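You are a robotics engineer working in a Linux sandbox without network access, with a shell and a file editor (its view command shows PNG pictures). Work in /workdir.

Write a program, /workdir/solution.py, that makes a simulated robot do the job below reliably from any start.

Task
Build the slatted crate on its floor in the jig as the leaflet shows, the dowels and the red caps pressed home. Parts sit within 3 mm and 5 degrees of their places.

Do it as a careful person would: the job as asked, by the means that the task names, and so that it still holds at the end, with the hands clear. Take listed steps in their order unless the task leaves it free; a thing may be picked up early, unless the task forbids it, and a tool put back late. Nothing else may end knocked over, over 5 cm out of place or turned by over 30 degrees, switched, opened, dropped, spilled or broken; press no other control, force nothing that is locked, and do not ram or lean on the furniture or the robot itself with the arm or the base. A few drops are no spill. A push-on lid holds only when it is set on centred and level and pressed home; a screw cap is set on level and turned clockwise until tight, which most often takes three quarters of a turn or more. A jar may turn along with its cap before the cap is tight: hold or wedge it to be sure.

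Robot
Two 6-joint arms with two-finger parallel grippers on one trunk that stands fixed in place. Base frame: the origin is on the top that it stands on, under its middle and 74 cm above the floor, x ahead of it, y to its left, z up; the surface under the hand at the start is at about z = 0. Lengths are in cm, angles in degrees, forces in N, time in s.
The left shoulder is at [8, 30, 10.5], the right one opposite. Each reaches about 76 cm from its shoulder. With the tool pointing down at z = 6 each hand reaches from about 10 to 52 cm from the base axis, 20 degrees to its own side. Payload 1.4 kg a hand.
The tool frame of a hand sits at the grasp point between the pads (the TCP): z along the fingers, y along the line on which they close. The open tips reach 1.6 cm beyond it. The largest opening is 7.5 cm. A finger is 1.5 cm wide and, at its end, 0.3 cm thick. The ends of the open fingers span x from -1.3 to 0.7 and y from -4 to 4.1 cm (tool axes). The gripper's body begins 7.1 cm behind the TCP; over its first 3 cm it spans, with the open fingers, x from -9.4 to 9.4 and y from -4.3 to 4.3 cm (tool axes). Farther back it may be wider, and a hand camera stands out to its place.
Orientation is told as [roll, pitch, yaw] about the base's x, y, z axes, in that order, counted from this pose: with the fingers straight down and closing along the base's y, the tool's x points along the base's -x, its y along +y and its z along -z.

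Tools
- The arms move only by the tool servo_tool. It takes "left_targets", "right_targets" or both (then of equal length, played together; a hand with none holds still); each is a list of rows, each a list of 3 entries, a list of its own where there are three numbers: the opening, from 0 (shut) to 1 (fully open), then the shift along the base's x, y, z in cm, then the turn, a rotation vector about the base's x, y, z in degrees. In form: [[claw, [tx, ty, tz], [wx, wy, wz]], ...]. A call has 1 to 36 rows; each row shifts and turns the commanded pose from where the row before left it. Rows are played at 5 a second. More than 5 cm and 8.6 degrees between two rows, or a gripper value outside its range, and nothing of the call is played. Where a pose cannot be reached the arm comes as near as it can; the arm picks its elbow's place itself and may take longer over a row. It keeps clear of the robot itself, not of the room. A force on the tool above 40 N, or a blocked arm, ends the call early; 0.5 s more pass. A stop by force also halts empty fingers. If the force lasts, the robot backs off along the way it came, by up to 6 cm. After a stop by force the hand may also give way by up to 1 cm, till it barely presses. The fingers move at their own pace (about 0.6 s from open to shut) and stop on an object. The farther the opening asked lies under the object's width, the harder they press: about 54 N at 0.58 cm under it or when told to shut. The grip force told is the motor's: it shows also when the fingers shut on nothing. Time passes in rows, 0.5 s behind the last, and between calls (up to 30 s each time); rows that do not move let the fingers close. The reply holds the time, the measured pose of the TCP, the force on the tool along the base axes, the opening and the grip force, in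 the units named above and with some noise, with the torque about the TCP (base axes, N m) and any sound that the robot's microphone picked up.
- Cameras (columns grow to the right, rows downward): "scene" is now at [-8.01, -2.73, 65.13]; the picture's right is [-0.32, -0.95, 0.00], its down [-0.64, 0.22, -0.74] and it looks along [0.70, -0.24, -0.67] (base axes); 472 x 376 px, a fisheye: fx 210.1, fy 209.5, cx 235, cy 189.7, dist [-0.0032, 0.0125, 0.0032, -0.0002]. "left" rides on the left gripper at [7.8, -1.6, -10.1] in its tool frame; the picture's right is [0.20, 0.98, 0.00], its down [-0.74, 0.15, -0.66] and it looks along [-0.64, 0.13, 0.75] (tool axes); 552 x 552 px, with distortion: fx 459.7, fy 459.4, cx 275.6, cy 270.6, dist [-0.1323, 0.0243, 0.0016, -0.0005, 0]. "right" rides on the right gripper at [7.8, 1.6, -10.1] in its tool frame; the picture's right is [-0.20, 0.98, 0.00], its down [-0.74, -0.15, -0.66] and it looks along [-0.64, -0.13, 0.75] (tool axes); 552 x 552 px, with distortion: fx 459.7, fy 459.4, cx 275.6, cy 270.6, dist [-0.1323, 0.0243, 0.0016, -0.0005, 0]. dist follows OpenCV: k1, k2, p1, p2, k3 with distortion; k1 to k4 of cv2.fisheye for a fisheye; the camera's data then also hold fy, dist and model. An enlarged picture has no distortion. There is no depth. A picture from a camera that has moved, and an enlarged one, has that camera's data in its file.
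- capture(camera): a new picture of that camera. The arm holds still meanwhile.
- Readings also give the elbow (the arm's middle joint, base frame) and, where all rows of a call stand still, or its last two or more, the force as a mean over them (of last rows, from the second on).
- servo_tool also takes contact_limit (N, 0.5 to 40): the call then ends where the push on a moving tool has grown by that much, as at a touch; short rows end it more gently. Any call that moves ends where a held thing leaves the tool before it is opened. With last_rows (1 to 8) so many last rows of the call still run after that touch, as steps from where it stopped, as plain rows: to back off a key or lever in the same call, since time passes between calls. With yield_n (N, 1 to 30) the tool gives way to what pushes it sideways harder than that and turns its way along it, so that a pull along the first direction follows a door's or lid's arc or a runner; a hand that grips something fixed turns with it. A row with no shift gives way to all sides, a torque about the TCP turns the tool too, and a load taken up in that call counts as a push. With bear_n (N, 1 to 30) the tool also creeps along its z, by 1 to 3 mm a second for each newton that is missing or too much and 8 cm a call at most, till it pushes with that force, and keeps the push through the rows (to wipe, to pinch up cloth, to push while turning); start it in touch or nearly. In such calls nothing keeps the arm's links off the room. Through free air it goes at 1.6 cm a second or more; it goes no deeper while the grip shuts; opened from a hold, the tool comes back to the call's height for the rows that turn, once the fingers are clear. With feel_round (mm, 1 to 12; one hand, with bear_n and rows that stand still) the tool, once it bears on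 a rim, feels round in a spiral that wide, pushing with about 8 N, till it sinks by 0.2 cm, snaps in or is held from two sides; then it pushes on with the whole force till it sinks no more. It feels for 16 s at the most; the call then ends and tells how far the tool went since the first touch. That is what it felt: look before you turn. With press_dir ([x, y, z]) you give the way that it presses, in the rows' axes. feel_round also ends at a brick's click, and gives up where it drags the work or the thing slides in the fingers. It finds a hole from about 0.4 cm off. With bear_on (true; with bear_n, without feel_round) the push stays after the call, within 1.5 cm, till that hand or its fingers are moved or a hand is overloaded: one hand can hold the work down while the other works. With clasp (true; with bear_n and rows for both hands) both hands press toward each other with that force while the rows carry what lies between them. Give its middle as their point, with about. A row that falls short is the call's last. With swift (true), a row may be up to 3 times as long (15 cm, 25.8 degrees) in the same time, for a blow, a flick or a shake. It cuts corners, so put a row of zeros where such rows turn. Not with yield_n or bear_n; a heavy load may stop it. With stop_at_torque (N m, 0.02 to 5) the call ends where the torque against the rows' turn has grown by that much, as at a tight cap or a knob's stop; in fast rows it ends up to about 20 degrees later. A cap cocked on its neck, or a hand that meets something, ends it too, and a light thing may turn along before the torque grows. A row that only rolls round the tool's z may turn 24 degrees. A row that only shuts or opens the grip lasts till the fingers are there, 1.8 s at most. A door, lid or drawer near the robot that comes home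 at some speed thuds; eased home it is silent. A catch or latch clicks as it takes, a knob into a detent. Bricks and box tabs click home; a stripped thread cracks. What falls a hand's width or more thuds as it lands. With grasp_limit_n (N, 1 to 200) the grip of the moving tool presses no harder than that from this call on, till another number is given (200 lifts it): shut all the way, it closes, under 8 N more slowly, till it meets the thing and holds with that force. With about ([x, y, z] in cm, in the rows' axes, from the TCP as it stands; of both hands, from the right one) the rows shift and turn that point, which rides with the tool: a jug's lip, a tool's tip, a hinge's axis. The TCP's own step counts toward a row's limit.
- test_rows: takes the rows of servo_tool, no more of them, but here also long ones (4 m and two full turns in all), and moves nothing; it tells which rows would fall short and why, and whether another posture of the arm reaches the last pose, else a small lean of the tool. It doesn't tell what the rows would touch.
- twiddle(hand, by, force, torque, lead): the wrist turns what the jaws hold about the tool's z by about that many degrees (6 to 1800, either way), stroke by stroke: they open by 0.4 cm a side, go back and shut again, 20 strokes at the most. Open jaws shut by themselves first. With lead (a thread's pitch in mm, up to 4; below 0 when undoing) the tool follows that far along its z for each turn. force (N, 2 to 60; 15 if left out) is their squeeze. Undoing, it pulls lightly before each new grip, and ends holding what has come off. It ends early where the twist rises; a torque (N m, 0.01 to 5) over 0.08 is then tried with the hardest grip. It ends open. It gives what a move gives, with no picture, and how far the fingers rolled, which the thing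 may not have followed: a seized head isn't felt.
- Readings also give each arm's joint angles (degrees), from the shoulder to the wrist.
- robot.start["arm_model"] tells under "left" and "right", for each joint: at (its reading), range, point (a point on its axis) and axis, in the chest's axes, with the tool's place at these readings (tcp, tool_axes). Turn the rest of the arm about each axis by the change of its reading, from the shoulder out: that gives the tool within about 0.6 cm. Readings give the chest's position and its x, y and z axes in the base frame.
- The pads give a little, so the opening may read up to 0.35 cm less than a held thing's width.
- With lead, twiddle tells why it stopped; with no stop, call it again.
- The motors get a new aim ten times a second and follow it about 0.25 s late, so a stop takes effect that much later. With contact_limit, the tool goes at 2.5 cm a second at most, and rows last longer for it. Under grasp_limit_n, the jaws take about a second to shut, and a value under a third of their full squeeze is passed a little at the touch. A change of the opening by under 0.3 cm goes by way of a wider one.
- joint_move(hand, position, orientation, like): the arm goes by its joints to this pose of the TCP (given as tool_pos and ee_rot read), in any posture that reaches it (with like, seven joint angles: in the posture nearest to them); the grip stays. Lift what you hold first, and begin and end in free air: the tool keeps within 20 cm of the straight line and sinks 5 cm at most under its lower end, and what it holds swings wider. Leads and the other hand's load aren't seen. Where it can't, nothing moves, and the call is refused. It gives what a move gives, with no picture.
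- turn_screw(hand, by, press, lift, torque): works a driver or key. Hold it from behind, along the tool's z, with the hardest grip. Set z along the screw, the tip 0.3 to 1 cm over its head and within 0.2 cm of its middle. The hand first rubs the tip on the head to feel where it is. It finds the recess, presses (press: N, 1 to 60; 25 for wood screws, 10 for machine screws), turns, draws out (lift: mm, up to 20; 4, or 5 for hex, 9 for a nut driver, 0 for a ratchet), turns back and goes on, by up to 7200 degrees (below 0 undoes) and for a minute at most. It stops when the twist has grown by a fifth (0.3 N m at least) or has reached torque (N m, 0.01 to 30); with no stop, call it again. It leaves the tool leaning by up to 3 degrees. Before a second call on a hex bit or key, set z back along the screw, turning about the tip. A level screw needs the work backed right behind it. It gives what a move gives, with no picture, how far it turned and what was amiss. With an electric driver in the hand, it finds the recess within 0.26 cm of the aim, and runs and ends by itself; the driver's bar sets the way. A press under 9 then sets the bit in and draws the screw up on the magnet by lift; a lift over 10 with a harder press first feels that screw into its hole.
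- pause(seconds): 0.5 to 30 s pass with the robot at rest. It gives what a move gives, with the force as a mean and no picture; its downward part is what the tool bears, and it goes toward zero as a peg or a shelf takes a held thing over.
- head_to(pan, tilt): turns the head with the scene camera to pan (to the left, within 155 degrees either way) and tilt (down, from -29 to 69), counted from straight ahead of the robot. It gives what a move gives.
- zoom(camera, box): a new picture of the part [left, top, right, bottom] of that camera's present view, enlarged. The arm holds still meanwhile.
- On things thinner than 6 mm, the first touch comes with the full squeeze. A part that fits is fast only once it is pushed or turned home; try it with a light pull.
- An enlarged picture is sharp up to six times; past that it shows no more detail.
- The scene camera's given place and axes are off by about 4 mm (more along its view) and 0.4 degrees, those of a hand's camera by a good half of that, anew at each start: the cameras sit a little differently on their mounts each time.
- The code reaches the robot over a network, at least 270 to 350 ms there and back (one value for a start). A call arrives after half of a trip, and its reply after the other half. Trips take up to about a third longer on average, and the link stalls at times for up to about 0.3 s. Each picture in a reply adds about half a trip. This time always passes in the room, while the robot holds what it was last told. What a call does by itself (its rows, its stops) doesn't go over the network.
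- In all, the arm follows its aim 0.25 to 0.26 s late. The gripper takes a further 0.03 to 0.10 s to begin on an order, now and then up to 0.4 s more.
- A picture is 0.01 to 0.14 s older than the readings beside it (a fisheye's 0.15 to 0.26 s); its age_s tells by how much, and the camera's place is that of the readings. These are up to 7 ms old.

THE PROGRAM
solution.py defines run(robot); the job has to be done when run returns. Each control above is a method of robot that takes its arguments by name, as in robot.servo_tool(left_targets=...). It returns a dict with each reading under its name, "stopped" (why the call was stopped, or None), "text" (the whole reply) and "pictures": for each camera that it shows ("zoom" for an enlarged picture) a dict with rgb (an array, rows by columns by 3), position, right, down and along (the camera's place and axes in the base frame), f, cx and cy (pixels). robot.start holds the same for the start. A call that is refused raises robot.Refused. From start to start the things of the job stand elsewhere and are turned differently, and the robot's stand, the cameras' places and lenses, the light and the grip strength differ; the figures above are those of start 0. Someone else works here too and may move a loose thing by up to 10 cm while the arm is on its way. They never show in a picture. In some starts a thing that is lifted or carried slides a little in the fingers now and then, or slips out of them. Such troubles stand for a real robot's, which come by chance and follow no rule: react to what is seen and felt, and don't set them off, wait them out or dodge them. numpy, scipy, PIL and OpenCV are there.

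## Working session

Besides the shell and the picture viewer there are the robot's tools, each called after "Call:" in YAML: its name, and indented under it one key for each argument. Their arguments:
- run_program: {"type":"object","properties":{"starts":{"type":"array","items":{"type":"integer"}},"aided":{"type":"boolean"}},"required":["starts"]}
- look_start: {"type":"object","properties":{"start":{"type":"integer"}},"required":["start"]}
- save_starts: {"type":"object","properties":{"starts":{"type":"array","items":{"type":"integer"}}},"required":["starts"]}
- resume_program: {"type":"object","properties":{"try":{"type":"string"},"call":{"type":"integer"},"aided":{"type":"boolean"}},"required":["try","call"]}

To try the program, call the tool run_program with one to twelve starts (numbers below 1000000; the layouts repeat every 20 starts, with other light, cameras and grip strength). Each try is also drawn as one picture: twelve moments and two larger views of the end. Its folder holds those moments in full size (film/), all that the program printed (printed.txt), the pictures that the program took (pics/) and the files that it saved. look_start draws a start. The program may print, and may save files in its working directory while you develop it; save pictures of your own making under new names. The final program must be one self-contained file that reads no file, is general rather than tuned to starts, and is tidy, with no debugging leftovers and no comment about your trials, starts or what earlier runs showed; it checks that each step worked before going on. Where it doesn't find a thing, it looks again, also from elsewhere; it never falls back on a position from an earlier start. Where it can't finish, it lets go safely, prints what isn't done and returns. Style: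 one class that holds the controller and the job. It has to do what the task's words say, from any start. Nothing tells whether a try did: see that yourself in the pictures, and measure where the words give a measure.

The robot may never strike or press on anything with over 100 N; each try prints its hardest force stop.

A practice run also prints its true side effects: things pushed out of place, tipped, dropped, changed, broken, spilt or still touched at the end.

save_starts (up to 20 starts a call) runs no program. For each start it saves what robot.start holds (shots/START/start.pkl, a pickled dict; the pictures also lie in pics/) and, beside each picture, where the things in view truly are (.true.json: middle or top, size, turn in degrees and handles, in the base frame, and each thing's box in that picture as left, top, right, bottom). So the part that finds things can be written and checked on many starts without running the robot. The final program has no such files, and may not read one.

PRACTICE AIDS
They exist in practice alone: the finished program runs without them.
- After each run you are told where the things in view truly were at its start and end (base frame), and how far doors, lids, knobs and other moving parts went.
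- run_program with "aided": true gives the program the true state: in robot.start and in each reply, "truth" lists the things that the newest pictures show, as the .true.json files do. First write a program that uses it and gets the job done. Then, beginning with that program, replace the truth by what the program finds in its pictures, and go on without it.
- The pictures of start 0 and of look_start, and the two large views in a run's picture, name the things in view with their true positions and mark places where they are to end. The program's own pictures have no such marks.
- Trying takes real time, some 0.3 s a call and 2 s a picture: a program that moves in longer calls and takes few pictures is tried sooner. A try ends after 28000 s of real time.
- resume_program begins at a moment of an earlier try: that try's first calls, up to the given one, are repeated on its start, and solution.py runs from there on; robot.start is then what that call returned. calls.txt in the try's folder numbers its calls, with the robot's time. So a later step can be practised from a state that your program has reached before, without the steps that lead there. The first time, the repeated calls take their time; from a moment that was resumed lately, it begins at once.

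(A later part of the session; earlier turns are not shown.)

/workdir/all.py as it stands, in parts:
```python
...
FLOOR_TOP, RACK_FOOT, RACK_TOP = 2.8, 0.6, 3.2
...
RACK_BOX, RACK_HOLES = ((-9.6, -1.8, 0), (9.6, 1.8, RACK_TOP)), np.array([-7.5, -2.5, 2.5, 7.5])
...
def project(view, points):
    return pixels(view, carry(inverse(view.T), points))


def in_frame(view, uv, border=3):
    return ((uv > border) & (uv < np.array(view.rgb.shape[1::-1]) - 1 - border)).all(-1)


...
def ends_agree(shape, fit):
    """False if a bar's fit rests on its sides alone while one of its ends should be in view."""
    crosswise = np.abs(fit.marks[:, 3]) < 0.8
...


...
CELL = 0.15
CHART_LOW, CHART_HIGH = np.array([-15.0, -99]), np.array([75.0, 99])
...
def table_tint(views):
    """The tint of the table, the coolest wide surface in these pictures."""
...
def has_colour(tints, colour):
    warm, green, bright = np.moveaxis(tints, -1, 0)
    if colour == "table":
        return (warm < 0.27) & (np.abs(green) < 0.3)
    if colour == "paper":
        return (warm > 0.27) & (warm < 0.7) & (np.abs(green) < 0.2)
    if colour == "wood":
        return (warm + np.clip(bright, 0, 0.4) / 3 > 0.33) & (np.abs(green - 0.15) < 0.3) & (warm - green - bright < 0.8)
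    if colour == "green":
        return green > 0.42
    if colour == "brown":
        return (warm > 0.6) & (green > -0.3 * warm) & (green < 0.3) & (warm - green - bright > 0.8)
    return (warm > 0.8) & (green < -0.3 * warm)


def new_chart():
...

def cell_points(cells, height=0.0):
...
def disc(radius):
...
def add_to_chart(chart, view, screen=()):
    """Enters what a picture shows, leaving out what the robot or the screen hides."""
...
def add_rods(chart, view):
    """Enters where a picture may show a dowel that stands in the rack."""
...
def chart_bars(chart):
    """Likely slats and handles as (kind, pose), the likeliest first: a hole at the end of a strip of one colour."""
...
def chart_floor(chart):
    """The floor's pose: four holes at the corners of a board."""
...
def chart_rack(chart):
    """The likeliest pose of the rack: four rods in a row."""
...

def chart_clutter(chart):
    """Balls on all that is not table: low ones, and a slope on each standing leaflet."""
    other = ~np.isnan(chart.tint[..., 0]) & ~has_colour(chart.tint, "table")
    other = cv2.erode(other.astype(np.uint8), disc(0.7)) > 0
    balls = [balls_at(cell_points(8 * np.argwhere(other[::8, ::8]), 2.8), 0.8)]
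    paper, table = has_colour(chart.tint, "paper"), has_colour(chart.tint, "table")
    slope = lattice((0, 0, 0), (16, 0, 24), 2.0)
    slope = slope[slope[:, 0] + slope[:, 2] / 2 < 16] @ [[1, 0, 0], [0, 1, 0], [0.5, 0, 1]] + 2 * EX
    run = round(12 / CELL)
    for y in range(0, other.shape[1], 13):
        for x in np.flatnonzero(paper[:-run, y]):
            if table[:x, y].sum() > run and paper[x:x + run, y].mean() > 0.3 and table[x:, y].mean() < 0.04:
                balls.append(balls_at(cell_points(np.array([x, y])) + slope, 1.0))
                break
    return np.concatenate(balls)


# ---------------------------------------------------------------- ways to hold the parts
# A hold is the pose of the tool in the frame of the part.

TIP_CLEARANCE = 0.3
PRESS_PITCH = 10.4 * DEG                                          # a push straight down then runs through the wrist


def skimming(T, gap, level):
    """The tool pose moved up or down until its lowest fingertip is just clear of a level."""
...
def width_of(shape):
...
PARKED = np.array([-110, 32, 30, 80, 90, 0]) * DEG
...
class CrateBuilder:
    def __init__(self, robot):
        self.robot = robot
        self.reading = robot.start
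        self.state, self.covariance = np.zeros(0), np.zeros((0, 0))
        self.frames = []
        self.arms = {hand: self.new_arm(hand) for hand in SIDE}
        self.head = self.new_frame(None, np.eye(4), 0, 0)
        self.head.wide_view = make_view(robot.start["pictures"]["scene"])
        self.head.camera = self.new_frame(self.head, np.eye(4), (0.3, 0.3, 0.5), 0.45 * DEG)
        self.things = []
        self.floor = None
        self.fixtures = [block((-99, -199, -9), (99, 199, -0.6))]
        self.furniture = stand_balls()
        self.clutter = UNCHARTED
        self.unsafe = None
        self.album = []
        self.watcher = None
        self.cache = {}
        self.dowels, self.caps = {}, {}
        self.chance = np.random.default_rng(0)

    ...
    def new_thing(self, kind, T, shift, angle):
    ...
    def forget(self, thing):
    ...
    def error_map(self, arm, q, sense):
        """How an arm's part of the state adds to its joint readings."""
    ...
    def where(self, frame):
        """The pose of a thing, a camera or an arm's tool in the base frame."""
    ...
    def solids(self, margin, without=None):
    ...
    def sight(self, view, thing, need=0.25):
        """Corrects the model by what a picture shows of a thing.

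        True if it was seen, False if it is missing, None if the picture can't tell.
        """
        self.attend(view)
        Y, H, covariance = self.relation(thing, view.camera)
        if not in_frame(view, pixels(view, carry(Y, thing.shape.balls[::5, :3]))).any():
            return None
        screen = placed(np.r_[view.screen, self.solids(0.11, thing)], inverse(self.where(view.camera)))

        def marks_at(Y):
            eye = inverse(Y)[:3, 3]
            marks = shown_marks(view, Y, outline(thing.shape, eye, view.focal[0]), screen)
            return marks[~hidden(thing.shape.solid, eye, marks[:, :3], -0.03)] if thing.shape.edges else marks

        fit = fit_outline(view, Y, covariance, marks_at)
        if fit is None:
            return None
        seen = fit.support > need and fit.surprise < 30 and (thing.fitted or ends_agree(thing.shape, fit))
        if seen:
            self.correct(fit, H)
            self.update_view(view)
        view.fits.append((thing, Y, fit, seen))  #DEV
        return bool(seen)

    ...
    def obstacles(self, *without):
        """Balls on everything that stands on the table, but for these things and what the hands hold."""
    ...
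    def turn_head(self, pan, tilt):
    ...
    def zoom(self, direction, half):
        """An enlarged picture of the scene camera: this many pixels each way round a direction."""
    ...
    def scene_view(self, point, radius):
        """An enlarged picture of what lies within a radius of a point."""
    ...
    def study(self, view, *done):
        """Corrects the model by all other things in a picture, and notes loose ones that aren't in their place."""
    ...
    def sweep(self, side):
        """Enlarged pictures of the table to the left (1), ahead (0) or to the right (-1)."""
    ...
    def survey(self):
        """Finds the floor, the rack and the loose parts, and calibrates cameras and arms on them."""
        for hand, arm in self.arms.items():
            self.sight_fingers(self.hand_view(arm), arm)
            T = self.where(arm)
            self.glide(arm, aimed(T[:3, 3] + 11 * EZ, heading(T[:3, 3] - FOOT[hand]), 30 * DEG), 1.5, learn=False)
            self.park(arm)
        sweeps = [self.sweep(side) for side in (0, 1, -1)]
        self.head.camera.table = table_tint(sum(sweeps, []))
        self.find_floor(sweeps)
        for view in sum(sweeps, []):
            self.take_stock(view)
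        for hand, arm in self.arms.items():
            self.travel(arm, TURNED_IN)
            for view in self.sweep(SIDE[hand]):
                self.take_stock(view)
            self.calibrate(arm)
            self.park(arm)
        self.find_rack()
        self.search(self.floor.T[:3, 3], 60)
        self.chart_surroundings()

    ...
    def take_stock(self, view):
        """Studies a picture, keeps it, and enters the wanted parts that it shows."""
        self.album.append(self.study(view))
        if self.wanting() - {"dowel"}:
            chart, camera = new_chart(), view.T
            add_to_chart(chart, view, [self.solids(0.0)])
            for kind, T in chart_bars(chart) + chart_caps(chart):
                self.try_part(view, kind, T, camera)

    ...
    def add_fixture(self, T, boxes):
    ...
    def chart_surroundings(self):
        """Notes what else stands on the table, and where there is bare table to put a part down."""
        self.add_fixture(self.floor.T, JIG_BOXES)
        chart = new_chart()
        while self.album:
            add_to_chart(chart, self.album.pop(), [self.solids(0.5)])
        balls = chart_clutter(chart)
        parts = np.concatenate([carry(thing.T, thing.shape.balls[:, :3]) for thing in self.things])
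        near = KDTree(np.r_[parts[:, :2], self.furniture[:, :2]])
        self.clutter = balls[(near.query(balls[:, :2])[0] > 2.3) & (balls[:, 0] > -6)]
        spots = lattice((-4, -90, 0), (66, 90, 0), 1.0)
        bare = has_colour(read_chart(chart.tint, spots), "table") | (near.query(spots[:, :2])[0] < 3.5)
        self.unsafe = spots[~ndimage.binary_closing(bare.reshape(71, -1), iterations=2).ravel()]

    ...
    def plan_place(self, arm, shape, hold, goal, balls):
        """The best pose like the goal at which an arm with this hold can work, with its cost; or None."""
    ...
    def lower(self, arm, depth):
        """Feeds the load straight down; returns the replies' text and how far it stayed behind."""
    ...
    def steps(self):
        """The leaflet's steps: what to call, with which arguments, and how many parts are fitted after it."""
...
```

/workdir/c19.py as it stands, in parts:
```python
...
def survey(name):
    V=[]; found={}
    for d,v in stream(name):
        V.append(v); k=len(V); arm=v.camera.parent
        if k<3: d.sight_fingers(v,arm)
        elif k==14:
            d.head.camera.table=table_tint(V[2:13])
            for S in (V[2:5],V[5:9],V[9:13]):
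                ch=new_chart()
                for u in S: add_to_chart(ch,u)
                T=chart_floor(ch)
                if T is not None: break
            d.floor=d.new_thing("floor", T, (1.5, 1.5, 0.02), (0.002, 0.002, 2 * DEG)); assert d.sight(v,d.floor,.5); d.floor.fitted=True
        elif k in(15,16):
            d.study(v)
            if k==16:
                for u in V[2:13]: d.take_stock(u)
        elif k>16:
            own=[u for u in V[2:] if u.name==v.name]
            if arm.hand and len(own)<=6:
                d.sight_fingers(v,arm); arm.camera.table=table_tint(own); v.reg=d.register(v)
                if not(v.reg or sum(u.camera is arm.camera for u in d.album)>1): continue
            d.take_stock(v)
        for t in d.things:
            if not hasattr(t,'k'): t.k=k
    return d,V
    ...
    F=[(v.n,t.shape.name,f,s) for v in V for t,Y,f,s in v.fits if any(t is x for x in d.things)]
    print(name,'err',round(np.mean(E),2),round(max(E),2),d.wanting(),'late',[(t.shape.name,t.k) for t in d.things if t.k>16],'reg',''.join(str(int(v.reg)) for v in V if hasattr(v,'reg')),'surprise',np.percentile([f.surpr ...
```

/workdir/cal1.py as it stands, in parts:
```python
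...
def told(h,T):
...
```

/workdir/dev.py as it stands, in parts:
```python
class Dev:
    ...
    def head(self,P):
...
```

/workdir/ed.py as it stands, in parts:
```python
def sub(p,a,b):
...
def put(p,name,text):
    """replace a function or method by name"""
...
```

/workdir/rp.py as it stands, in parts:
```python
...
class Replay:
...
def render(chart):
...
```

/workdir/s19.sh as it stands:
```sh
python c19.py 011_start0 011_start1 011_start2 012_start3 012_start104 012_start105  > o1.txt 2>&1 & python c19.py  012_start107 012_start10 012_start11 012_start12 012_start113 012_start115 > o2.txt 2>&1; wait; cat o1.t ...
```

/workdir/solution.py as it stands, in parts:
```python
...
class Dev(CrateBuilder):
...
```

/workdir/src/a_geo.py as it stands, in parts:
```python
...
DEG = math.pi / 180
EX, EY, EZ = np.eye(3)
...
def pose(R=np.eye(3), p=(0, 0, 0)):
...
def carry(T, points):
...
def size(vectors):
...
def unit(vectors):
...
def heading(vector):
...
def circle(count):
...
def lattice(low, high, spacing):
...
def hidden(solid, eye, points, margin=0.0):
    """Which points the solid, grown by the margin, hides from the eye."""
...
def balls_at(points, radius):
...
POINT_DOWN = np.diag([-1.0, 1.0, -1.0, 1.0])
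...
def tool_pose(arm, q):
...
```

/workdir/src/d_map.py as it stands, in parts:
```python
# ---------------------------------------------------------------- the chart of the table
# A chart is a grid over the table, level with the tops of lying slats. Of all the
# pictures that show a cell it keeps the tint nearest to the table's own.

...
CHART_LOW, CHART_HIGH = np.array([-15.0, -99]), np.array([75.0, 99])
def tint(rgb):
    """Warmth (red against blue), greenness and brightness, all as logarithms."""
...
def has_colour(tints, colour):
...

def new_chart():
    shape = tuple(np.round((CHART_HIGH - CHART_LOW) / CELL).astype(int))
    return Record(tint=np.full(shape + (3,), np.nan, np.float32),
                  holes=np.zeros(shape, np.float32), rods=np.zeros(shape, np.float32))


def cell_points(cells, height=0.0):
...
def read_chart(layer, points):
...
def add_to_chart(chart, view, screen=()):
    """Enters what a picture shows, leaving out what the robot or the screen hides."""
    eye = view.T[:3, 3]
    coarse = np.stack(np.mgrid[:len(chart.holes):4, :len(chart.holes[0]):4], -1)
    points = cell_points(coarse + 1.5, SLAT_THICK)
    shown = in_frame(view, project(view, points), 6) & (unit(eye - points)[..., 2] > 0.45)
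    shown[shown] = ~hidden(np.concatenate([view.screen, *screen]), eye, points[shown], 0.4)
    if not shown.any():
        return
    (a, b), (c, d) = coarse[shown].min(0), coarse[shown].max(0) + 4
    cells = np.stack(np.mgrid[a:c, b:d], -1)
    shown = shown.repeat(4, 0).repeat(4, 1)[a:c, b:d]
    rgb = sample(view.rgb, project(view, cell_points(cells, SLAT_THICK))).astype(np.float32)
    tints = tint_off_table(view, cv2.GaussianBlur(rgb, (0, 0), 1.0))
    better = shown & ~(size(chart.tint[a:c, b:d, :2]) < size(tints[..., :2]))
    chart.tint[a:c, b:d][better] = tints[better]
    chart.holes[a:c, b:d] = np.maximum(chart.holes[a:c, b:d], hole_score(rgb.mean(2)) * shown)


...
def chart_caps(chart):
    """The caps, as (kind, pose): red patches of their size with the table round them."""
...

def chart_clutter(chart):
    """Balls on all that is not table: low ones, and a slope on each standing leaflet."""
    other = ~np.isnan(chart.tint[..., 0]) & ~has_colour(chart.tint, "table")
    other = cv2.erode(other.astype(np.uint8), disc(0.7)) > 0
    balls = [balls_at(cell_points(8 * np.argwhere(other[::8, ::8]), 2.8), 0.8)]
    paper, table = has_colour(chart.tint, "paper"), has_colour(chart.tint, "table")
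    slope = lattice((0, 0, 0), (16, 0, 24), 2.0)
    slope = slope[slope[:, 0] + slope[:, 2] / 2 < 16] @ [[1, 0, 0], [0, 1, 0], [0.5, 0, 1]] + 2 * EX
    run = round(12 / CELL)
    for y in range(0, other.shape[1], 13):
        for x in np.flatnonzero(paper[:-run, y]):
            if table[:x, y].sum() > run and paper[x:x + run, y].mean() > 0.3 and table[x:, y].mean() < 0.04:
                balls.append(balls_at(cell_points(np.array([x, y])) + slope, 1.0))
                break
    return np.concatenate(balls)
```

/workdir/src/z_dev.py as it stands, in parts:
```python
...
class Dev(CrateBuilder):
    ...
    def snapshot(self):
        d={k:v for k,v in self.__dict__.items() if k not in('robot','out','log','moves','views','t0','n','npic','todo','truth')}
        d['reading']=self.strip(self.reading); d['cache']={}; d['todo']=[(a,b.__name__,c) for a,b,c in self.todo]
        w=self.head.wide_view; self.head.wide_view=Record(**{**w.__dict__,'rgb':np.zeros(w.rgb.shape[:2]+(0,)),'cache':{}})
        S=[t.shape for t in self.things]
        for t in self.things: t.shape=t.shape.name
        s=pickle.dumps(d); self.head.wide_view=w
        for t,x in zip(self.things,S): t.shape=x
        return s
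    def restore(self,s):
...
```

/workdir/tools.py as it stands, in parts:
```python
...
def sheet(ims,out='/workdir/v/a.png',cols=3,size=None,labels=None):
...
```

```bash
cd /workdir; python - <<'E'
from ed import *
put('m_','find_floor','''
    def find_floor(self, views):
        """Enters the crate's floor, and places the scene camera by seeing it with the head turned either way."""
        for y in (0, 25, -25, 50, -50):
            chart = new_chart()
            for view in views:
                add_to_chart(chart, view)
            T = chart_floor(chart)
            if T is not None:
                self.floor = self.new_thing("floor", T, (1.5, 1.5, 0.02), (0.002, 0.002, 2 * DEG))
                if self.sight(self.scene_view(T[:3, 3], 20), self.floor, 0.5):
                    break
                self.forget(self.floor)
            views = [self.scene_view(np.array([35, y, FLOOR_TOP]), 30)]
        else:
            raise RuntimeError("the crate's floor is nowhere to be seen")
        self.floor.fitted = True
        centre = self.floor.T[:3, 3]
        for aside in (-45 * DEG, 45 * DEG):
            self.turn_head(heading(centre + 13 * EX) + aside, 55 * DEG)
            self.study(self.zoom(centre - self.head.wide_view.told[:3, 3], 55))
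''')
sub('m_','''        sweeps = [self.sweep(side) for side in (0, 1, -1)]
        self.head.camera.table = table_tint(sum(sweeps, []))
        self.find_floor(sweeps)
        for view in sum(sweeps, []):''','''        views = [view for side in (0, 1, -1) for view in self.sweep(side)]
        self.head.camera.table = table_tint(views)
        self.find_floor(views)
        for view in views:''')
s=open('c19.py').read()
s=s.replace('''        elif k==14:''','''        elif k==16:''').replace('(V[2:5],V[5:9],V[9:13])','(V[2:13],)').replace('in(15,16)','in(17,18)').replace('            if k==16','            if k==18').replace('k>16','k>18')
open('c19.py','w').write(s)
E
sh s19.sh
```

```text
011_start0err0.110.17{dowel}late[(short,36)]reg111010111111surprise[0.472.6816.68]rej[]X[]5
MISSshort[24.3,-16.8,0.8]-130.0
011_start1err0.10.14{short,dowel}late[(long,20)]reg111111111010surprise[0.472.233.07]rej[(l,34),(l,22),(l,17)]X[]5
MISSshort[16.0,-33.5,0.8]-96.0
011_start2err0.080.12{short,dowel}late[(short,29)]reg111000111111surprise[0.412.874.84]rej[(l,37),(l,28)]X[]7
012_start3err0.080.12{dowel}late[(green,34),(long,41),(handle,44)]reg111111111010surprise[0.392.465.93]rej[(l,28),(l,29),(l,28),(h,22),(h,25),(h,28)]X[]7
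MISSlong[1.1,47.4,0.8]-36.0
012_start104err0.050.1{dowel,long}late[(green,19),(cap,34)]reg111111111000surprise[0.42.1910.05]rej[(l,21),(l,36),(c,33),(c,34),(c,26),(c,20)]X[]6
MISSshort[9.6,-43.8,0.8]-27.0
012_start105err0.070.12{short,dowel}late[(long,23),(short,30)]reg111000111111surprise[0.452.245.13]rej[(h,35),(l,38),(l,24),(l,30)]X[]6
MISSlong[8.3,49.0,0.8]106.0
012_start107err0.080.16{dowel,long}late[]reg111111111000surprise[0.52.448.68]rej[(l,28),(l,26),(l,14),(l,16),(l,14),(l,16),(l,14),(l,25)]X[]7
012_start10err0.290.45{dowel}late[(short,36)]reg111000111111surprise[0.492.794.7]rej[(l,35)]X[]5
MISSlong[32.2,33.1,0.8]92.0
012_start11err0.090.13{dowel,long}late[]reg111111111110surprise[0.372.377.71]rej[(l,38),(l,26),(l,28),(l,24),(l,34),(l,30),(l,28),(l,19)]X[(86,h,35,105)]7
MISSlong[32.2,18.8,0.8]-87.0
012_start12err0.080.14{dowel,long}late[(cap,44)]reg111010111111surprise[0.321.554.55]rej[(l,26),(l,32),(c,35),(c,29)]X[]7
012_start113err0.160.24{dowel}late[(long,20)]reg111111111000surprise[0.252.085.7]rej[(l,28)]X[(97,h,40,86)]5
012_start115err0.050.15{dowel}late[(short,47)]reg111000111111surprise[0.412.695.17]rej[(l,37),(l,21)]X[(46,s,47,84)]7
```

```bash
cd /workdir; cat > c20.py <<'E'
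from c19 import *
ims=[]
tp=Dev.try_part
for name,p in (('012_start11',(32.2,33.1)),('011_start1',(24.3,-16.8)),('012_start107',(8.3,49))):
    def f(s,v,k,T,c):
        n=len(v.fits); tp(s,v,k,T,c)
        if size(T[:2,3]-p)<6: print(v.n,k,T[:2,3],round(heading(T[:3,0])/DEG),[(round(x[2].support,2),round(x[2].surprise),x[3]) for x in v.fits[n:]])
    Dev.try_part=f; d,V=survey(name)
E
python c20.py | head -30
```

```text
10 long [37.69 32.86] 97 [(np.float64(0.82), 1, True)]
16 green [27.75 30.1 ] 90 [(np.float64(0.82), 0, True)]
16 green [27.75 30.05] -90 []
```

```bash
cd /workdir; cat > c20.py <<'E'
from c19 import *
ims=[]
for name,p in (('012_start11',(32.2,33.1)),('011_start1',(24.3,-16.8)),('012_start107',(8.3,49))):
    d,V=survey(name); P=np.r_[p,1.6]+lattice((-6,-6,0),(6,6,0),3)
    for v in sorted(d.album,key=lambda v:-(in_frame(v,project(v,P))&~hidden(v.screen,v.T[:3,3],P)).mean()*unit(v.T[:3,3]-P[12])[2]**.3)[:2]:
        ch=new_chart(); add_to_chart(ch,v,[d.solids(0.)])
        im=render(ch)[::-1,::-1]; c=((np.array(p)-CHART_LOW)/CELL).astype(int)
        ims+=[im[max(c[0]-100,0):c[0]+100,c[1]-100:c[1]+100][::-1,::-1],v.rgb]; print([(k,T[:2,3]) for k,T in chart_bars(ch)])
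sheet(ims,cols=6,size=230)
E
python c20.py | head -30
```

```text
[]
[]
[]
[]
[]
[]
```

View /workdir/v/a.png

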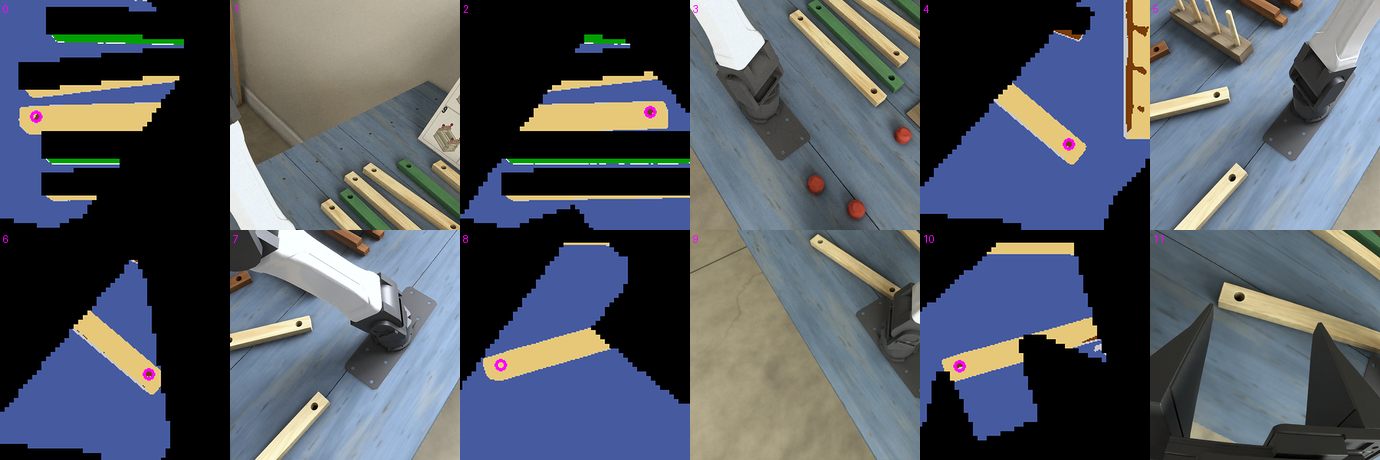

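```bash
cd /workdir; python - <<'E'
from ed import *
sub('d_','''Of all the
# pictures that show a cell it keeps the tint nearest to the table's own.''','''Each cell holds
# its tint in the newest picture, and the tint of all that came nearest to the table's.''')
put('d_','new_chart','''
def new_chart():
    grid = np.zeros(np.round((CHART_HIGH - CHART_LOW) / CELL).astype(int), np.float32)
    unseen = np.dstack([grid + np.nan] * 3)
    return Record(tint=unseen, barest=unseen.copy(), holes=grid, rods=grid.copy())
''')
sub('d_','''    better = shown & ~(size(chart.tint[a:c, b:d, :2]) < size(tints[..., :2]))
    chart.tint[a:c, b:d][better] = tints[better]
''','''    barer = shown & ~(size(chart.barest[a:c, b:d, :2]) < size(tints[..., :2]))
    chart.tint[a:c, b:d][shown], chart.barest[a:c, b:d][barer] = tints[shown], tints[barer]
''')
s=open('src/d_map.py').read(); a=s.index('def chart_clutter'); open('src/d_map.py','w').write(s[:a]+s[a:].replace('chart.tint','chart.barest'))
sub('m_','bare = has_colour(read_chart(chart.tint','bare = has_colour(read_chart(chart.barest')
sub('m_','''            chart, camera = new_chart(), view.T
            add_to_chart(chart, view, [self.solids(0.0)])
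            for kind, T in chart_bars(chart) + chart_caps(chart):''','''            add_to_chart(self.chart, view, [self.solids(0.0)])
            camera = view.T
            for kind, T in chart_bars(self.chart) + chart_caps(self.chart):''')
sub('k_','self.album = []','self.album, self.chart = [], new_chart()')
sub('z_',"d['cache']={};","d['cache']={}; d['chart']=None; d['album']=[];")
E
sed -i "s/'rej',\[(t.shape.name\[0\],round(f.support\*100)) for v in V for t,Y,f,s in v.fits if not any(t is x for x in d.things)\]/'rej',sorted([(round(f.support*100),t.shape.name[0],len(f.marks)) for v in V for t,Y,f,s in v.fits if not any(t is x for x in d.things)])[-3:]/" c19.py; sh s19.sh
```

```text
011_start0err0.110.17{dowel}late[(short,36)]reg111010111111surprise[0.472.6416.68]rej[(13,s,73),(38,s,34)]X[]10
011_start1err0.10.13{dowel}late[(long,20)]reg111111111010surprise[0.482.23.03]rej[(26,l,91),(31,l,42),(34,l,78)]X[]6
011_start2err0.080.13{dowel}late[(short,29),(short,36)]reg111000111111surprise[0.412.94.65]rej[(27,l,77),(28,l,122),(37,l,78)]X[]9
012_start3err0.080.12{dowel}late[(green,34),(handle,38)]reg111111111010surprise[0.382.536.25]rej[(26,h,143),(28,l,122),(32,l,38)]X[]10
012_start104err0.050.1{dowel}late[(green,19),(long,20),(cap,34)]reg111111111000surprise[0.392.1510.01]rej[(30,c,44),(33,c,44),(35,l,77)]X[]8
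012_start105err0.060.12{dowel}late[(short,30),(short,41)]reg111000111111surprise[0.412.125.05]rej[(29,l,99),(35,h,131),(38,l,78)]X[]9
012_start107err0.080.16{dowel}late[(long,42)]reg111111111000surprise[0.492.718.51]rej[(46,l,29),(46,l,32),(50,l,16)]X[]13
012_start10err0.290.45{dowel}late[(short,36)]reg111000111111surprise[0.493.4.7]rej[(35,l,78)]X[]8
012_start11err0.090.14{dowel}late[]reg111111111110surprise[0.362.337.88]rej[(38,l,118)]X[(86,h,35,106)]6
012_start12err0.080.14{dowel}late[(cap,44)]reg111010111111surprise[0.291.464.71]rej[(31,c,30),(32,l,63),(35,c,44)]X[]12
012_start113err0.160.23{dowel}late[(long,20)]reg111111111000surprise[0.252.085.72]rej[(28,l,101),(32,l,64)]X[(97,h,40,86)]6
012_start115err0.060.16{dowel}late[(short,46)]reg111000111111surprise[0.422.835.11]rej[(27,s,102),(33,s,32),(37,l,78)]X[(46,s,47,84)]12
```

```bash
cd /workdir; python - <<'E'
from ed import *
sub('k_','''        seen = fit.support > need and fit.surprise < 30 and (thing.fitted or ends_agree(thing.shape, fit))
''','''        seen = fit.support > need + 2 / len(fit.marks) and fit.surprise < 30
        seen = seen and (thing.fitted or ends_agree(thing.shape, fit))
''')
sub('k_','        return bool(seen)','        return bool(seen) if seen or len(fit.marks) > 28 else None')
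E
cat > c21.py <<'E'
from c19 import *
for name in sys.argv[1:]:
    d,V=survey(name); ch=new_chart()
    for v in d.album[:31]: add_rods(ch,v)
    T=chart_rack(ch); c=d.floor.T[:3,3]+[-4,-41,-2.8]; print(name,(T[:3,3]-c)[:2],round(heading(T[:3,0])/DEG),np.sort(read_chart(ch.rods,carry(T,np.outer(RACK_HOLES,EX)))))
    T=pose(p=c*[1,1,0])
    for x in RACK_HOLES: d.new_thing("dowel", pose(p=carry(T, (x, 0, RACK_FOOT))), .1,.01)
    d.add_fixture(T,[RACK_BOX]); d.album=d.album[:33]; d.chart_surroundings(); d.todo=d.steps()
    open(f'v/st_{int(name.split("start")[1])%20}.pkl','wb').write(d.snapshot())
E
cat > c22.py <<'E'
from rp import *
def top(d):
    k=3; im=np.full((90*k,190*k,3),255,np.uint8); px=lambda p:(int((95-p[1])*k),int((75-p[0])*k))
    for p in d.unsafe: cv2.circle(im,px(p),2,(200,200,200),-1)
    for B,c in ((d.obstacles(),(0,120,0)),(d.furniture[d.furniture[:,2]<5],(0,0,0)),(d.clutter,(255,0,0)),(d.clutter[d.clutter[:,2]>5],(0,0,255))):
        for p in B: cv2.circle(im,px(p),1,c,-1)
    return im
def state(f):
    d=Dev(Replay('011_start0'),io.StringIO()); d.restore(open(f,'rb').read()); d.checkpoint=lambda:None; return d
if __name__=='__main__': sheet([top(state(f)) for f in sys.argv[1:]],cols=3,size=500,labels=sys.argv[1:])
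E
python c21.py 011_start0 011_start1 011_start2 012_start3 012_start104 012_start105  > o1.txt 2>&1 & python c21.py  012_start107 012_start10 012_start11 012_start12 012_start113 012_start115 > o2.txt 2>&1; wait; cat o1.txt o2.txt; python c22.py v/st_*.pkl
```

```text
011_start0 [-0.33  0.27] 0 [2.25 2.8  2.84 3.7 ]
011_start1 [ 0.04 -0.3 ] 0 [1.45 2.25 2.25 2.95]
011_start2 [ 0.13 -0.44] 0 [2.38 3.04 3.08 3.82]
012_start3 [-0.04 -0.06] 2 [2.2  2.75 2.79 2.8 ]
012_start104 [ 0.2  -0.17] -2 [2.02 3.42 3.46 3.76]
012_start105 [ 0.19 -0.22] 2 [1.6  2.36 3.06 3.19]
012_start107 [0.12 0.49] 0 [1.26 1.81 1.87 2.06]
012_start10 [ 0.03 -0.2 ] -2 [2.27 2.97 3.07 3.74]
012_start11 [-0.05  0.19] -178 [2.09 2.56 2.71 2.77]
012_start12 [ 0.24 -0.08] 0 [3.03 3.06 3.1  3.13]
012_start113 [ 0.03 -0.1 ] 0 [1.42 2.21 2.83 4.08]
012_start115 [0.1 0.1] -4 [2.35 2.88 3.02 3.65]
```

View /workdir/v/a.png

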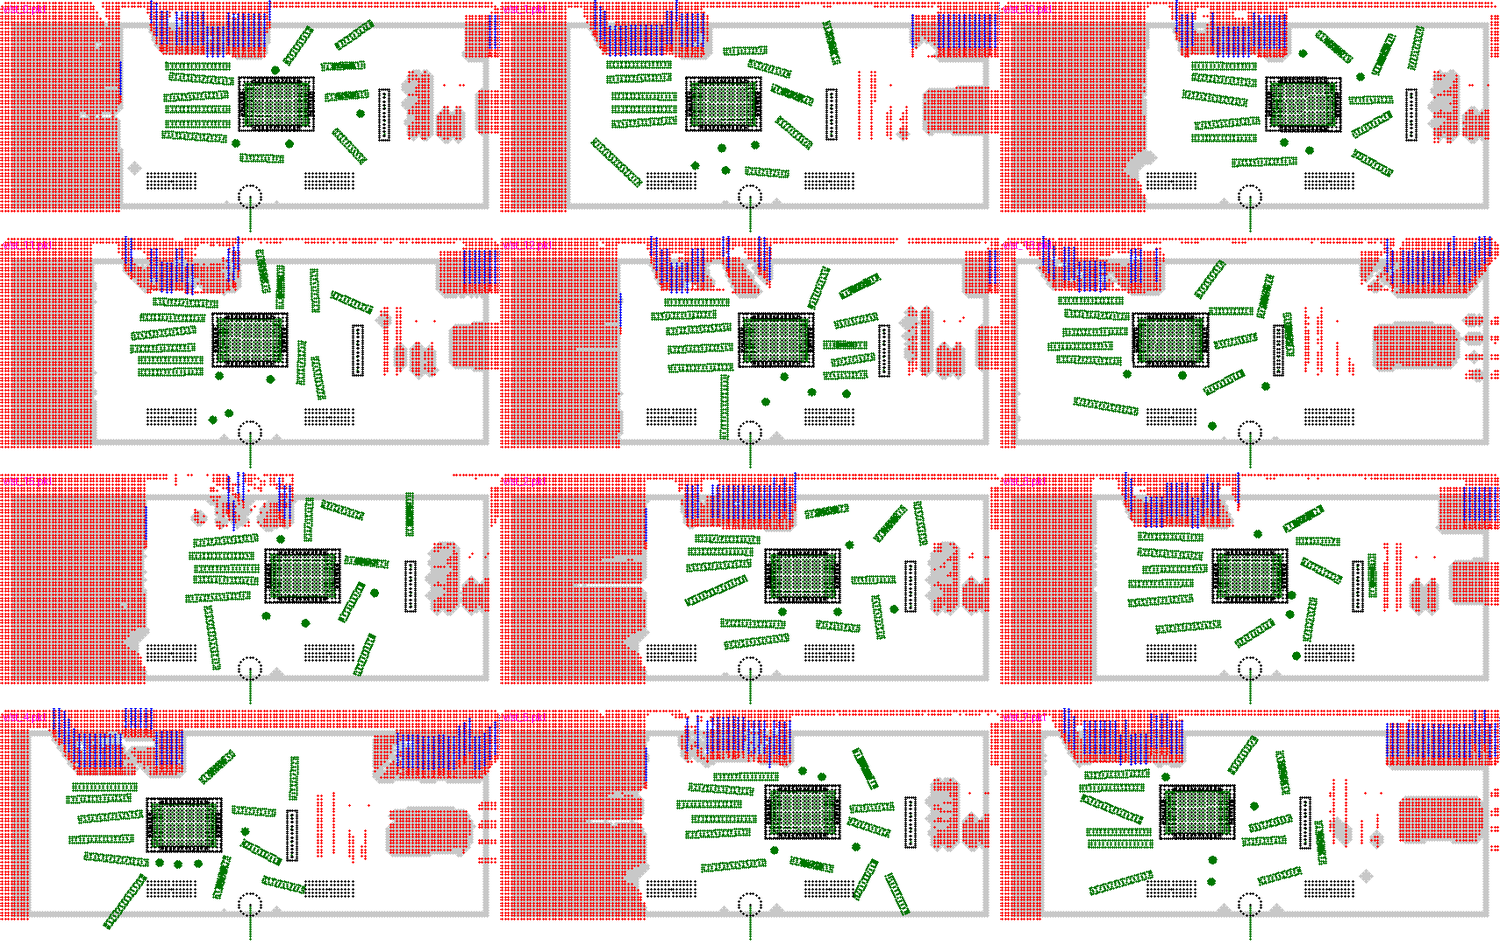

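```bash
cd /workdir; python - <<'E'
from ed import *
sub('d_','return (warm > 0.27) & (warm < 0.7) & (np.abs(green) < 0.2)','return (warm + bright / 2 > 0.33) & (warm < 0.7) & (np.abs(green) < 0.2)')
put('d_','chart_clutter','''
def chart_clutter(chart):
    """Low balls on what lies on the table or borders it."""
    table = has_colour(chart.barest, "table")
    other = cv2.erode((~np.isnan(chart.barest[..., 0]) & ~table).astype(np.uint8), disc(0.6))[::8, ::8] > 0
    other &= ndimage.distance_transform_edt(~table[::8, ::8]) < 9
    return balls_at(cell_points(8 * np.argwhere(other), 2.8), 0.8)


def chart_leaflets(chart):
    """Balls on the sloping front of each sheet that stands on the table and hides the rest of it."""
    paper = has_colour(chart.tint, "paper")
    table = cv2.morphologyEx((has_colour(chart.tint, "table") & ~paper).astype(np.uint8), cv2.MORPH_OPEN, disc(0.45))
    slope = lattice((0, 0, 0), (16, 0, 24), 2.0)
    slope = slope[slope[:, 0] + slope[:, 2] / 2 < 16] @ [[1, 0, 0], [0, 1, 0], [0.5, 0, 1]] + 2 * EX
    run, fronts = round(12 / CELL), []
    for y in range(0, paper.shape[1], 13):
        for x in np.flatnonzero(paper[:-run, y]):
            if table[:x, y].sum() > run and paper[x:x + run, y].mean() > 0.3 and table[x:, y].mean() < 0.03:
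                fronts.append(cell_points(np.array([x, y])))
                break
    fronts = np.reshape(fronts, (-1, 3))
    fronts[:, 0] = [np.percentile(fronts[np.abs(fronts[:, 1] - y) < 20, 0], 75) for y in fronts[:, 1]]
    return balls_at((fronts[:, None] + slope).reshape(-1, 3), 1.0)
''')
sub('m_','''        while self.album:
            add_to_chart(chart, self.album.pop(), [self.solids(0.5)])
        balls = chart_clutter(chart)
''','''        for view in sorted(self.album, key=lambda view: view.camera is self.head.camera):
            add_to_chart(chart, view, [self.solids(0.3)])
        balls = chart_clutter(chart)
''')
sub('m_','self.clutter = balls[(near.query(balls[:, :2])[0] > 2.3) & (balls[:, 0] > -6)]','self.clutter = np.r_[balls[(near.query(balls[:, :2])[0] > 2.3) & (balls[:, 0] > -6)], chart_leaflets(chart)]')
E
python c21.py 011_start0 011_start1 011_start2 012_start3 012_start104 012_start105  > o1.txt 2>&1 & python c21.py  012_start107 012_start10 012_start11 012_start12 012_start113 012_start115 > o2.txt 2>&1; wait; grep -A9 Trace o1.txt o2.txt; sed -i 's/cols=3,size=500/cols=4,size=340/' c22.py;  python c22.py v/st_*.pkl
cat > dry.py <<'E'
# kinematic dry run of the planners from a saved state
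from c22 import *
import traceback
def dry(f,verbose=False):
    d=state(f); d.out=sys.stdout if verbose else io.StringIO(); S=Record(t=0,calls=0,pics=0,ev=[]); d.reading=dict(d.reading)
    for a in d.arms.values():
        a.q=PARKED-d.error_map(a,PARKED,a.sense)@d.state[a.at]; a.command=tool_pose(a.told,a.q); a.lag*=0
    def ask(control,**kw):
        r=d.reading; S.calls+=1; h=list(kw)[0][:-8]; a=d.arms[h]; rows=kw[h+'_targets']; S.t+=.2*len(rows)+.9
        assert max(size(np.array(x[1])) for x in rows)<5 and max(size(np.array(x[2])) for x in rows)<8.6,'row too long'
        r[h+'_tool_pos']=a.command[:3,3]; r[h+'_ee_rot']=Rotation.from_matrix((a.command@POINT_DOWN)[:3,:3]).as_euler('xyz',degrees=True)
        r[h+'_finger_gap']=a.opening or width_of(S.thing.shape)-.1; r['stopped']=None; r['text']=''; r['time_s']=round(S.t); return r
    def view(*a): S.pics+=1; S.t+=.6; return Record(n=0)
    pk=d.pick; br=d.bring; sd=d.set_down
    def pick(p,*a,**k): S.thing=p.thing; S.ev.append(f' {p.arm.hand[0].upper()}{p.thing.shape.name[0]}{p.cost:.0f}'); return pk(p,*a,**k)
    def bring(arm,g,pts):
        r=br(arm,g,pts); S.ev.append(f'w{size(d.where(d.watcher.camera)[:3,3]-pts.mean(0)):.0f}' if d.watcher else '!'); return r
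    def set_down(*a): S.ev.append('>'); return sd(*a)
    d.ask=ask; d.hand_view=d.scene_view=view; d.study=lambda v,*a:v; d.sight=lambda *a:True; d.pick=pick; d.bring=bring; d.set_down=set_down
    d.press=lambda arm,*a:(d.lower(arm,.4),True)[1]; t=time.time()
    try:
        while d.todo: n,st,ar=d.todo[0]; st(*ar); d.todo.pop(0)
        msg='ok'
    except RuntimeError as e: msg='FAIL '+str(e)+' @'+' '.join(x.name for x in traceback.extract_tb(e.__traceback__)[2:] if x.name!='g')
    print(f[-9:-4],msg,'t',round(S.t),'calls',S.calls,'pics',S.pics,'cpu',round(time.time()-t),''.join(S.ev),flush=True); return d
if __name__=='__main__':
    for k in sys.argv[1:]:
        if k!='-v': dry(f'v/st_{k}.pkl','-v' in sys.argv)
E
timeout 400 python dry.py 1
```

```text
Traceback (most recent call last):
  File "/workdir/dry.py", line 28, in <module>
    if k!='-v': dry(f'v/st_{k}.pkl','-v' in sys.argv)
                ~~~^^^^^^^^^^^^^^^^^^^^^^^^^^^^^^^^^^
  File "/workdir/dry.py", line 22, in dry
    while d.todo: n,st,ar=d.todo[0]; st(*ar); d.todo.pop(0)
                                     ~~^^^^^
  File "/workdir/src/z_dev.py", line 57, in g
    t=time.time(); r=f(self,*a,**k)
                     ~^^^^^^^^^^^^^
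  File "/workdir/all.py", line 1955, in fit_bar
    arm = self.fetch(kind, goal)
  File "/workdir/all.py", line 1753, in fetch
    if self.plan_place(plan.arm.hand, plan.thing.shape, inverse(plan.thing.T), goal, self.obstacles()):
       ~~~~~~~~~~~~~~~^^^^^^^^^^^^^^^^^^^^^^^^^^^^^^^^^^^^^^^^^^^^^^^^^^^^^^^^^^^^^^^^^^^^^^^^^^^^^^^^
  File "/workdir/all.py", line 1630, in plan_place
    postures = [self.posture(arm, shifted(T, rise * EZ) @ hold, [], None) for rise in goal.rises]
                ~~~~~~~~~~~~^^^^^^^^^^^^^^^^^^^^^^^^^^^^^^^^^^^^^^^^^^^^^
  File "/workdir/all.py", line 1277, in posture
    q = joints_for(arm, T)
  File "/workdir/all.py", line 243, in joints_for
    side, foot = SIDE[arm.hand], arm.parent.T
                      ^^^^^^^^
AttributeError: 'str' object has no attribute 'hand'
```

View /workdir/v/a.png

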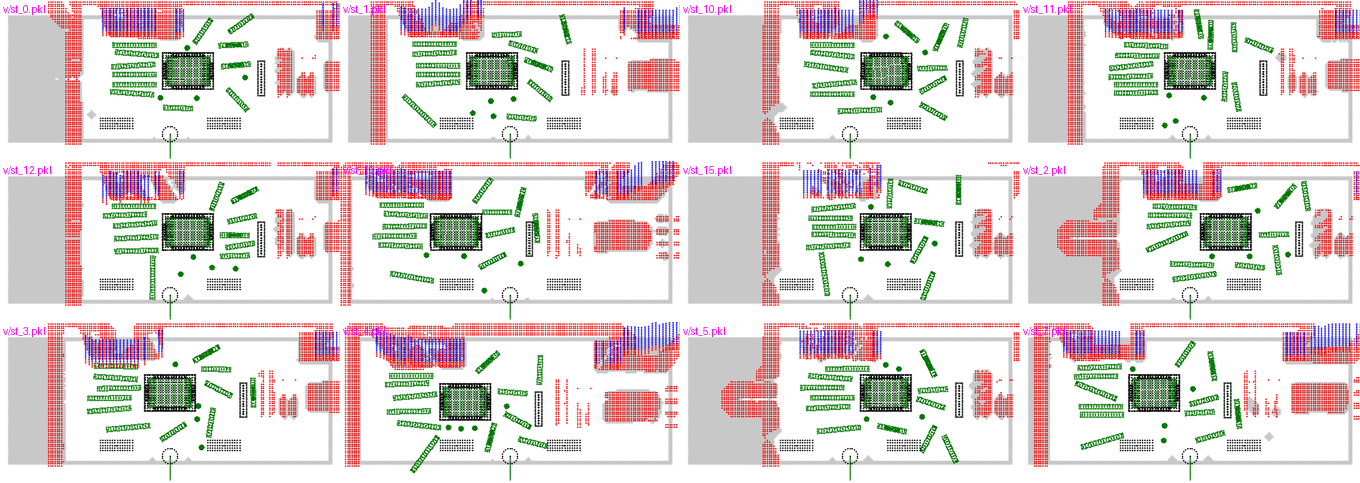

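```bash
cd /workdir; python - <<'E'
from ed import *
sub('d_','[np.percentile(fronts[np.abs(fronts[:, 1] - y) < 20, 0], 75) for','[np.median(fronts[np.abs(fronts[:, 1] - y) < 25, 0]) for')
sub('d_','table[x:, y].mean() < 0.03','table[x:, y].mean() < 0.1')
sub('n_','self.plan_place(plan.arm.hand,','self.plan_place(plan.arm,')
E
python c21.py 011_start1; cat > sdry.sh <<'E'
timeout 550 python dry.py 0 1 2 3 4 5 > o1.txt 2>&1 & timeout 550 python dry.py 7 10 11 12 13 15 > o2.txt 2>&1; wait; cat o1.txt o2.txt | grep -v '^    '
E
sh sdry.sh
```

```text
011_start1 [ 0.04 -0.3 ] 0 [1.45 2.25 2.25 2.95]
/st_0 ok t 1097 calls 345 pics 292 cpu 14  Rd1w30 Rd0w37 Rd0w37 Rd0w37 Rl2w37 Ll2w30 Ls1w30 Rs1w30 Rg2w37 Lg2w30 Rs1w30 Rs2w30 Rl2w37 Ll2w30 Rh2w30 Rh1w37 Rc2w30 Rc0w30 Lc1w30 Rc0w30
/st_1 FAIL no long can be reached @fit_bar fetch t 803 calls 248 pics 219 cpu 13  Rd0w37 Ld0w30 Rd2! Ld0 Rd1w37 Rd0w37 Ll2w37 Ll1w37 Ls0w30 Rs1w30 Lg2w37 Lg1w37 Ls3w30 Rs1w30 Ll2w37
/st_2 ok t 1074 calls 341 pics 288 cpu 11  Rd0w30 Rd0w37 Rd0w37 Rd0w37 Rl3w37 Rl1w37 Rs1w30 Rs0w30 Rg3w37 Rg2w37 Rs2w30 Rs2w30 Rl3w37 Ll3! Rh1w30 Rh2w37 Rc1w30 Rc0w30 Rc1w30 Rc0w30
/st_3 FAIL no long can be reached @fit_bar fetch t 818 calls 250 pics 210 cpu 14  Rd2w30 Ld0 Rd1w30 Rd0w37 Rd0w37 Ll3w30 Ll1w37 Ls1w30 Rs1w30 Rg2w30 Lg1w37 Rs3w30 Rs1w30 Ll3w30
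/st_4 ok t 1184 calls 364 pics 294 cpu 12  Ld1w30 Ld1w30 Ld2w30 Ld0 Rd1! Ll2w37 Ll2w37 Ls0w30 Ls1w30 Lg2w37 Lg2w37 Ls0w30 Ls5w30 Ll2w37 Ll2w37 Lh0w30 Lh1w30 Lc0w30 Lc0w37 Lc1w30 Lc2w30
/st_5 ok t 1109 calls 353 pics 292 cpu 10  Rd0w30 Rd0w37 Rd0w37 Rd0w37 Rl2w37 Rl1w37 Rs1w30 Rs0w30 Rg2w37 Rg2w37 Rs1w30 Rs0w30 Rl3w37 Rl2w37 Rh1w30 Rh3w37 Rc0w30 Rc0w30 Rc1w30 Rc0w30
/st_7 ok t 1265 calls 399 pics 311 cpu 16  Ld2w30 Ld0 Ld3w30 Ld0 Rd2w37 Ld0 Rd1w30 Ll2w37 Ll1w37 Ls0w30 Ls1w30 Lg3w39 Lg1w41 Ls0w30 Ls2w30 Ll2w39 Ll1w41 Lh3w30 Rh1> Lh1w30 Lc0w30 Lc1w30 Lc0w30 Lc1w30
st_10 ok t 1069 calls 339 pics 288 cpu 10  Rd0w30 Rd0w37 Rd0w37 Rd0w37 Rl3w37 Rl1w37 Rs1w30 Rs0w30 Rg3w37 Rg2w37 Rs1w30 Rs1w30 Rl3w37 Ll4! Rh1w30 Rh1w37 Rc0w30 Rc0w30 Rc1w30 Rc0w30
st_11 ok t 1144 calls 359 pics 289 cpu 17  Rd2w30 Ld0 Rd1w30 Rd0w37 Rd0w37 Rl3w30 Ll1w36 Ls2w29 Rs0w30 Lg3w29 Lg1w36 Rs3! Rs4w30 Ll3w29 Ll1w36 Rh2! Rh3w30 Lc1w29 Rc1w30 Lc1w29 Rc1w30
st_12 ok t 1073 calls 349 pics 292 cpu 13  Rd1w30 Rd0w37 Rd0w37 Rd0w37 Rl2w37 Rl1w37 Rs2w30 Rs0w30 Rg2w37 Lg2w30 Rs2w30 Rs1w30 Ll3w30 Ll2w30 Rh2w30 Rh1w37 Rc2w30 Rc0w30 Lc1w30 Rc0w30
st_13 ok t 1185 calls 373 pics 305 cpu 11  Ld0w30 Ld1w30 Ld1w30 Ld2w30 Ld0 Ll7w37 Ll3w37 Ls0w30 Ls0w30 Lg7w39 Lg3w41 Ls1w30 Ls1w30 Ll8> Ll7w37 Ll6> Ll3w42 Lh2w30 Lh6w30 Lc0w37 Lc0w30 Lc0w30 Lc1w30
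st_15 ok t 1080 calls 344 pics 288 cpu 10  Rd0w30 Rd0w37 Rd0w30 Rd0w37 Rl3w37 Rl1w37 Rs1w30 Rs0w30 Rg3w37 Rg3w37 Rs2w30 Rs3w30 Rl3w37 Ll3! Rh1w30 Rh2w37 Rc1w30 Rc0w30 Rc1w30 Rc0w30
```

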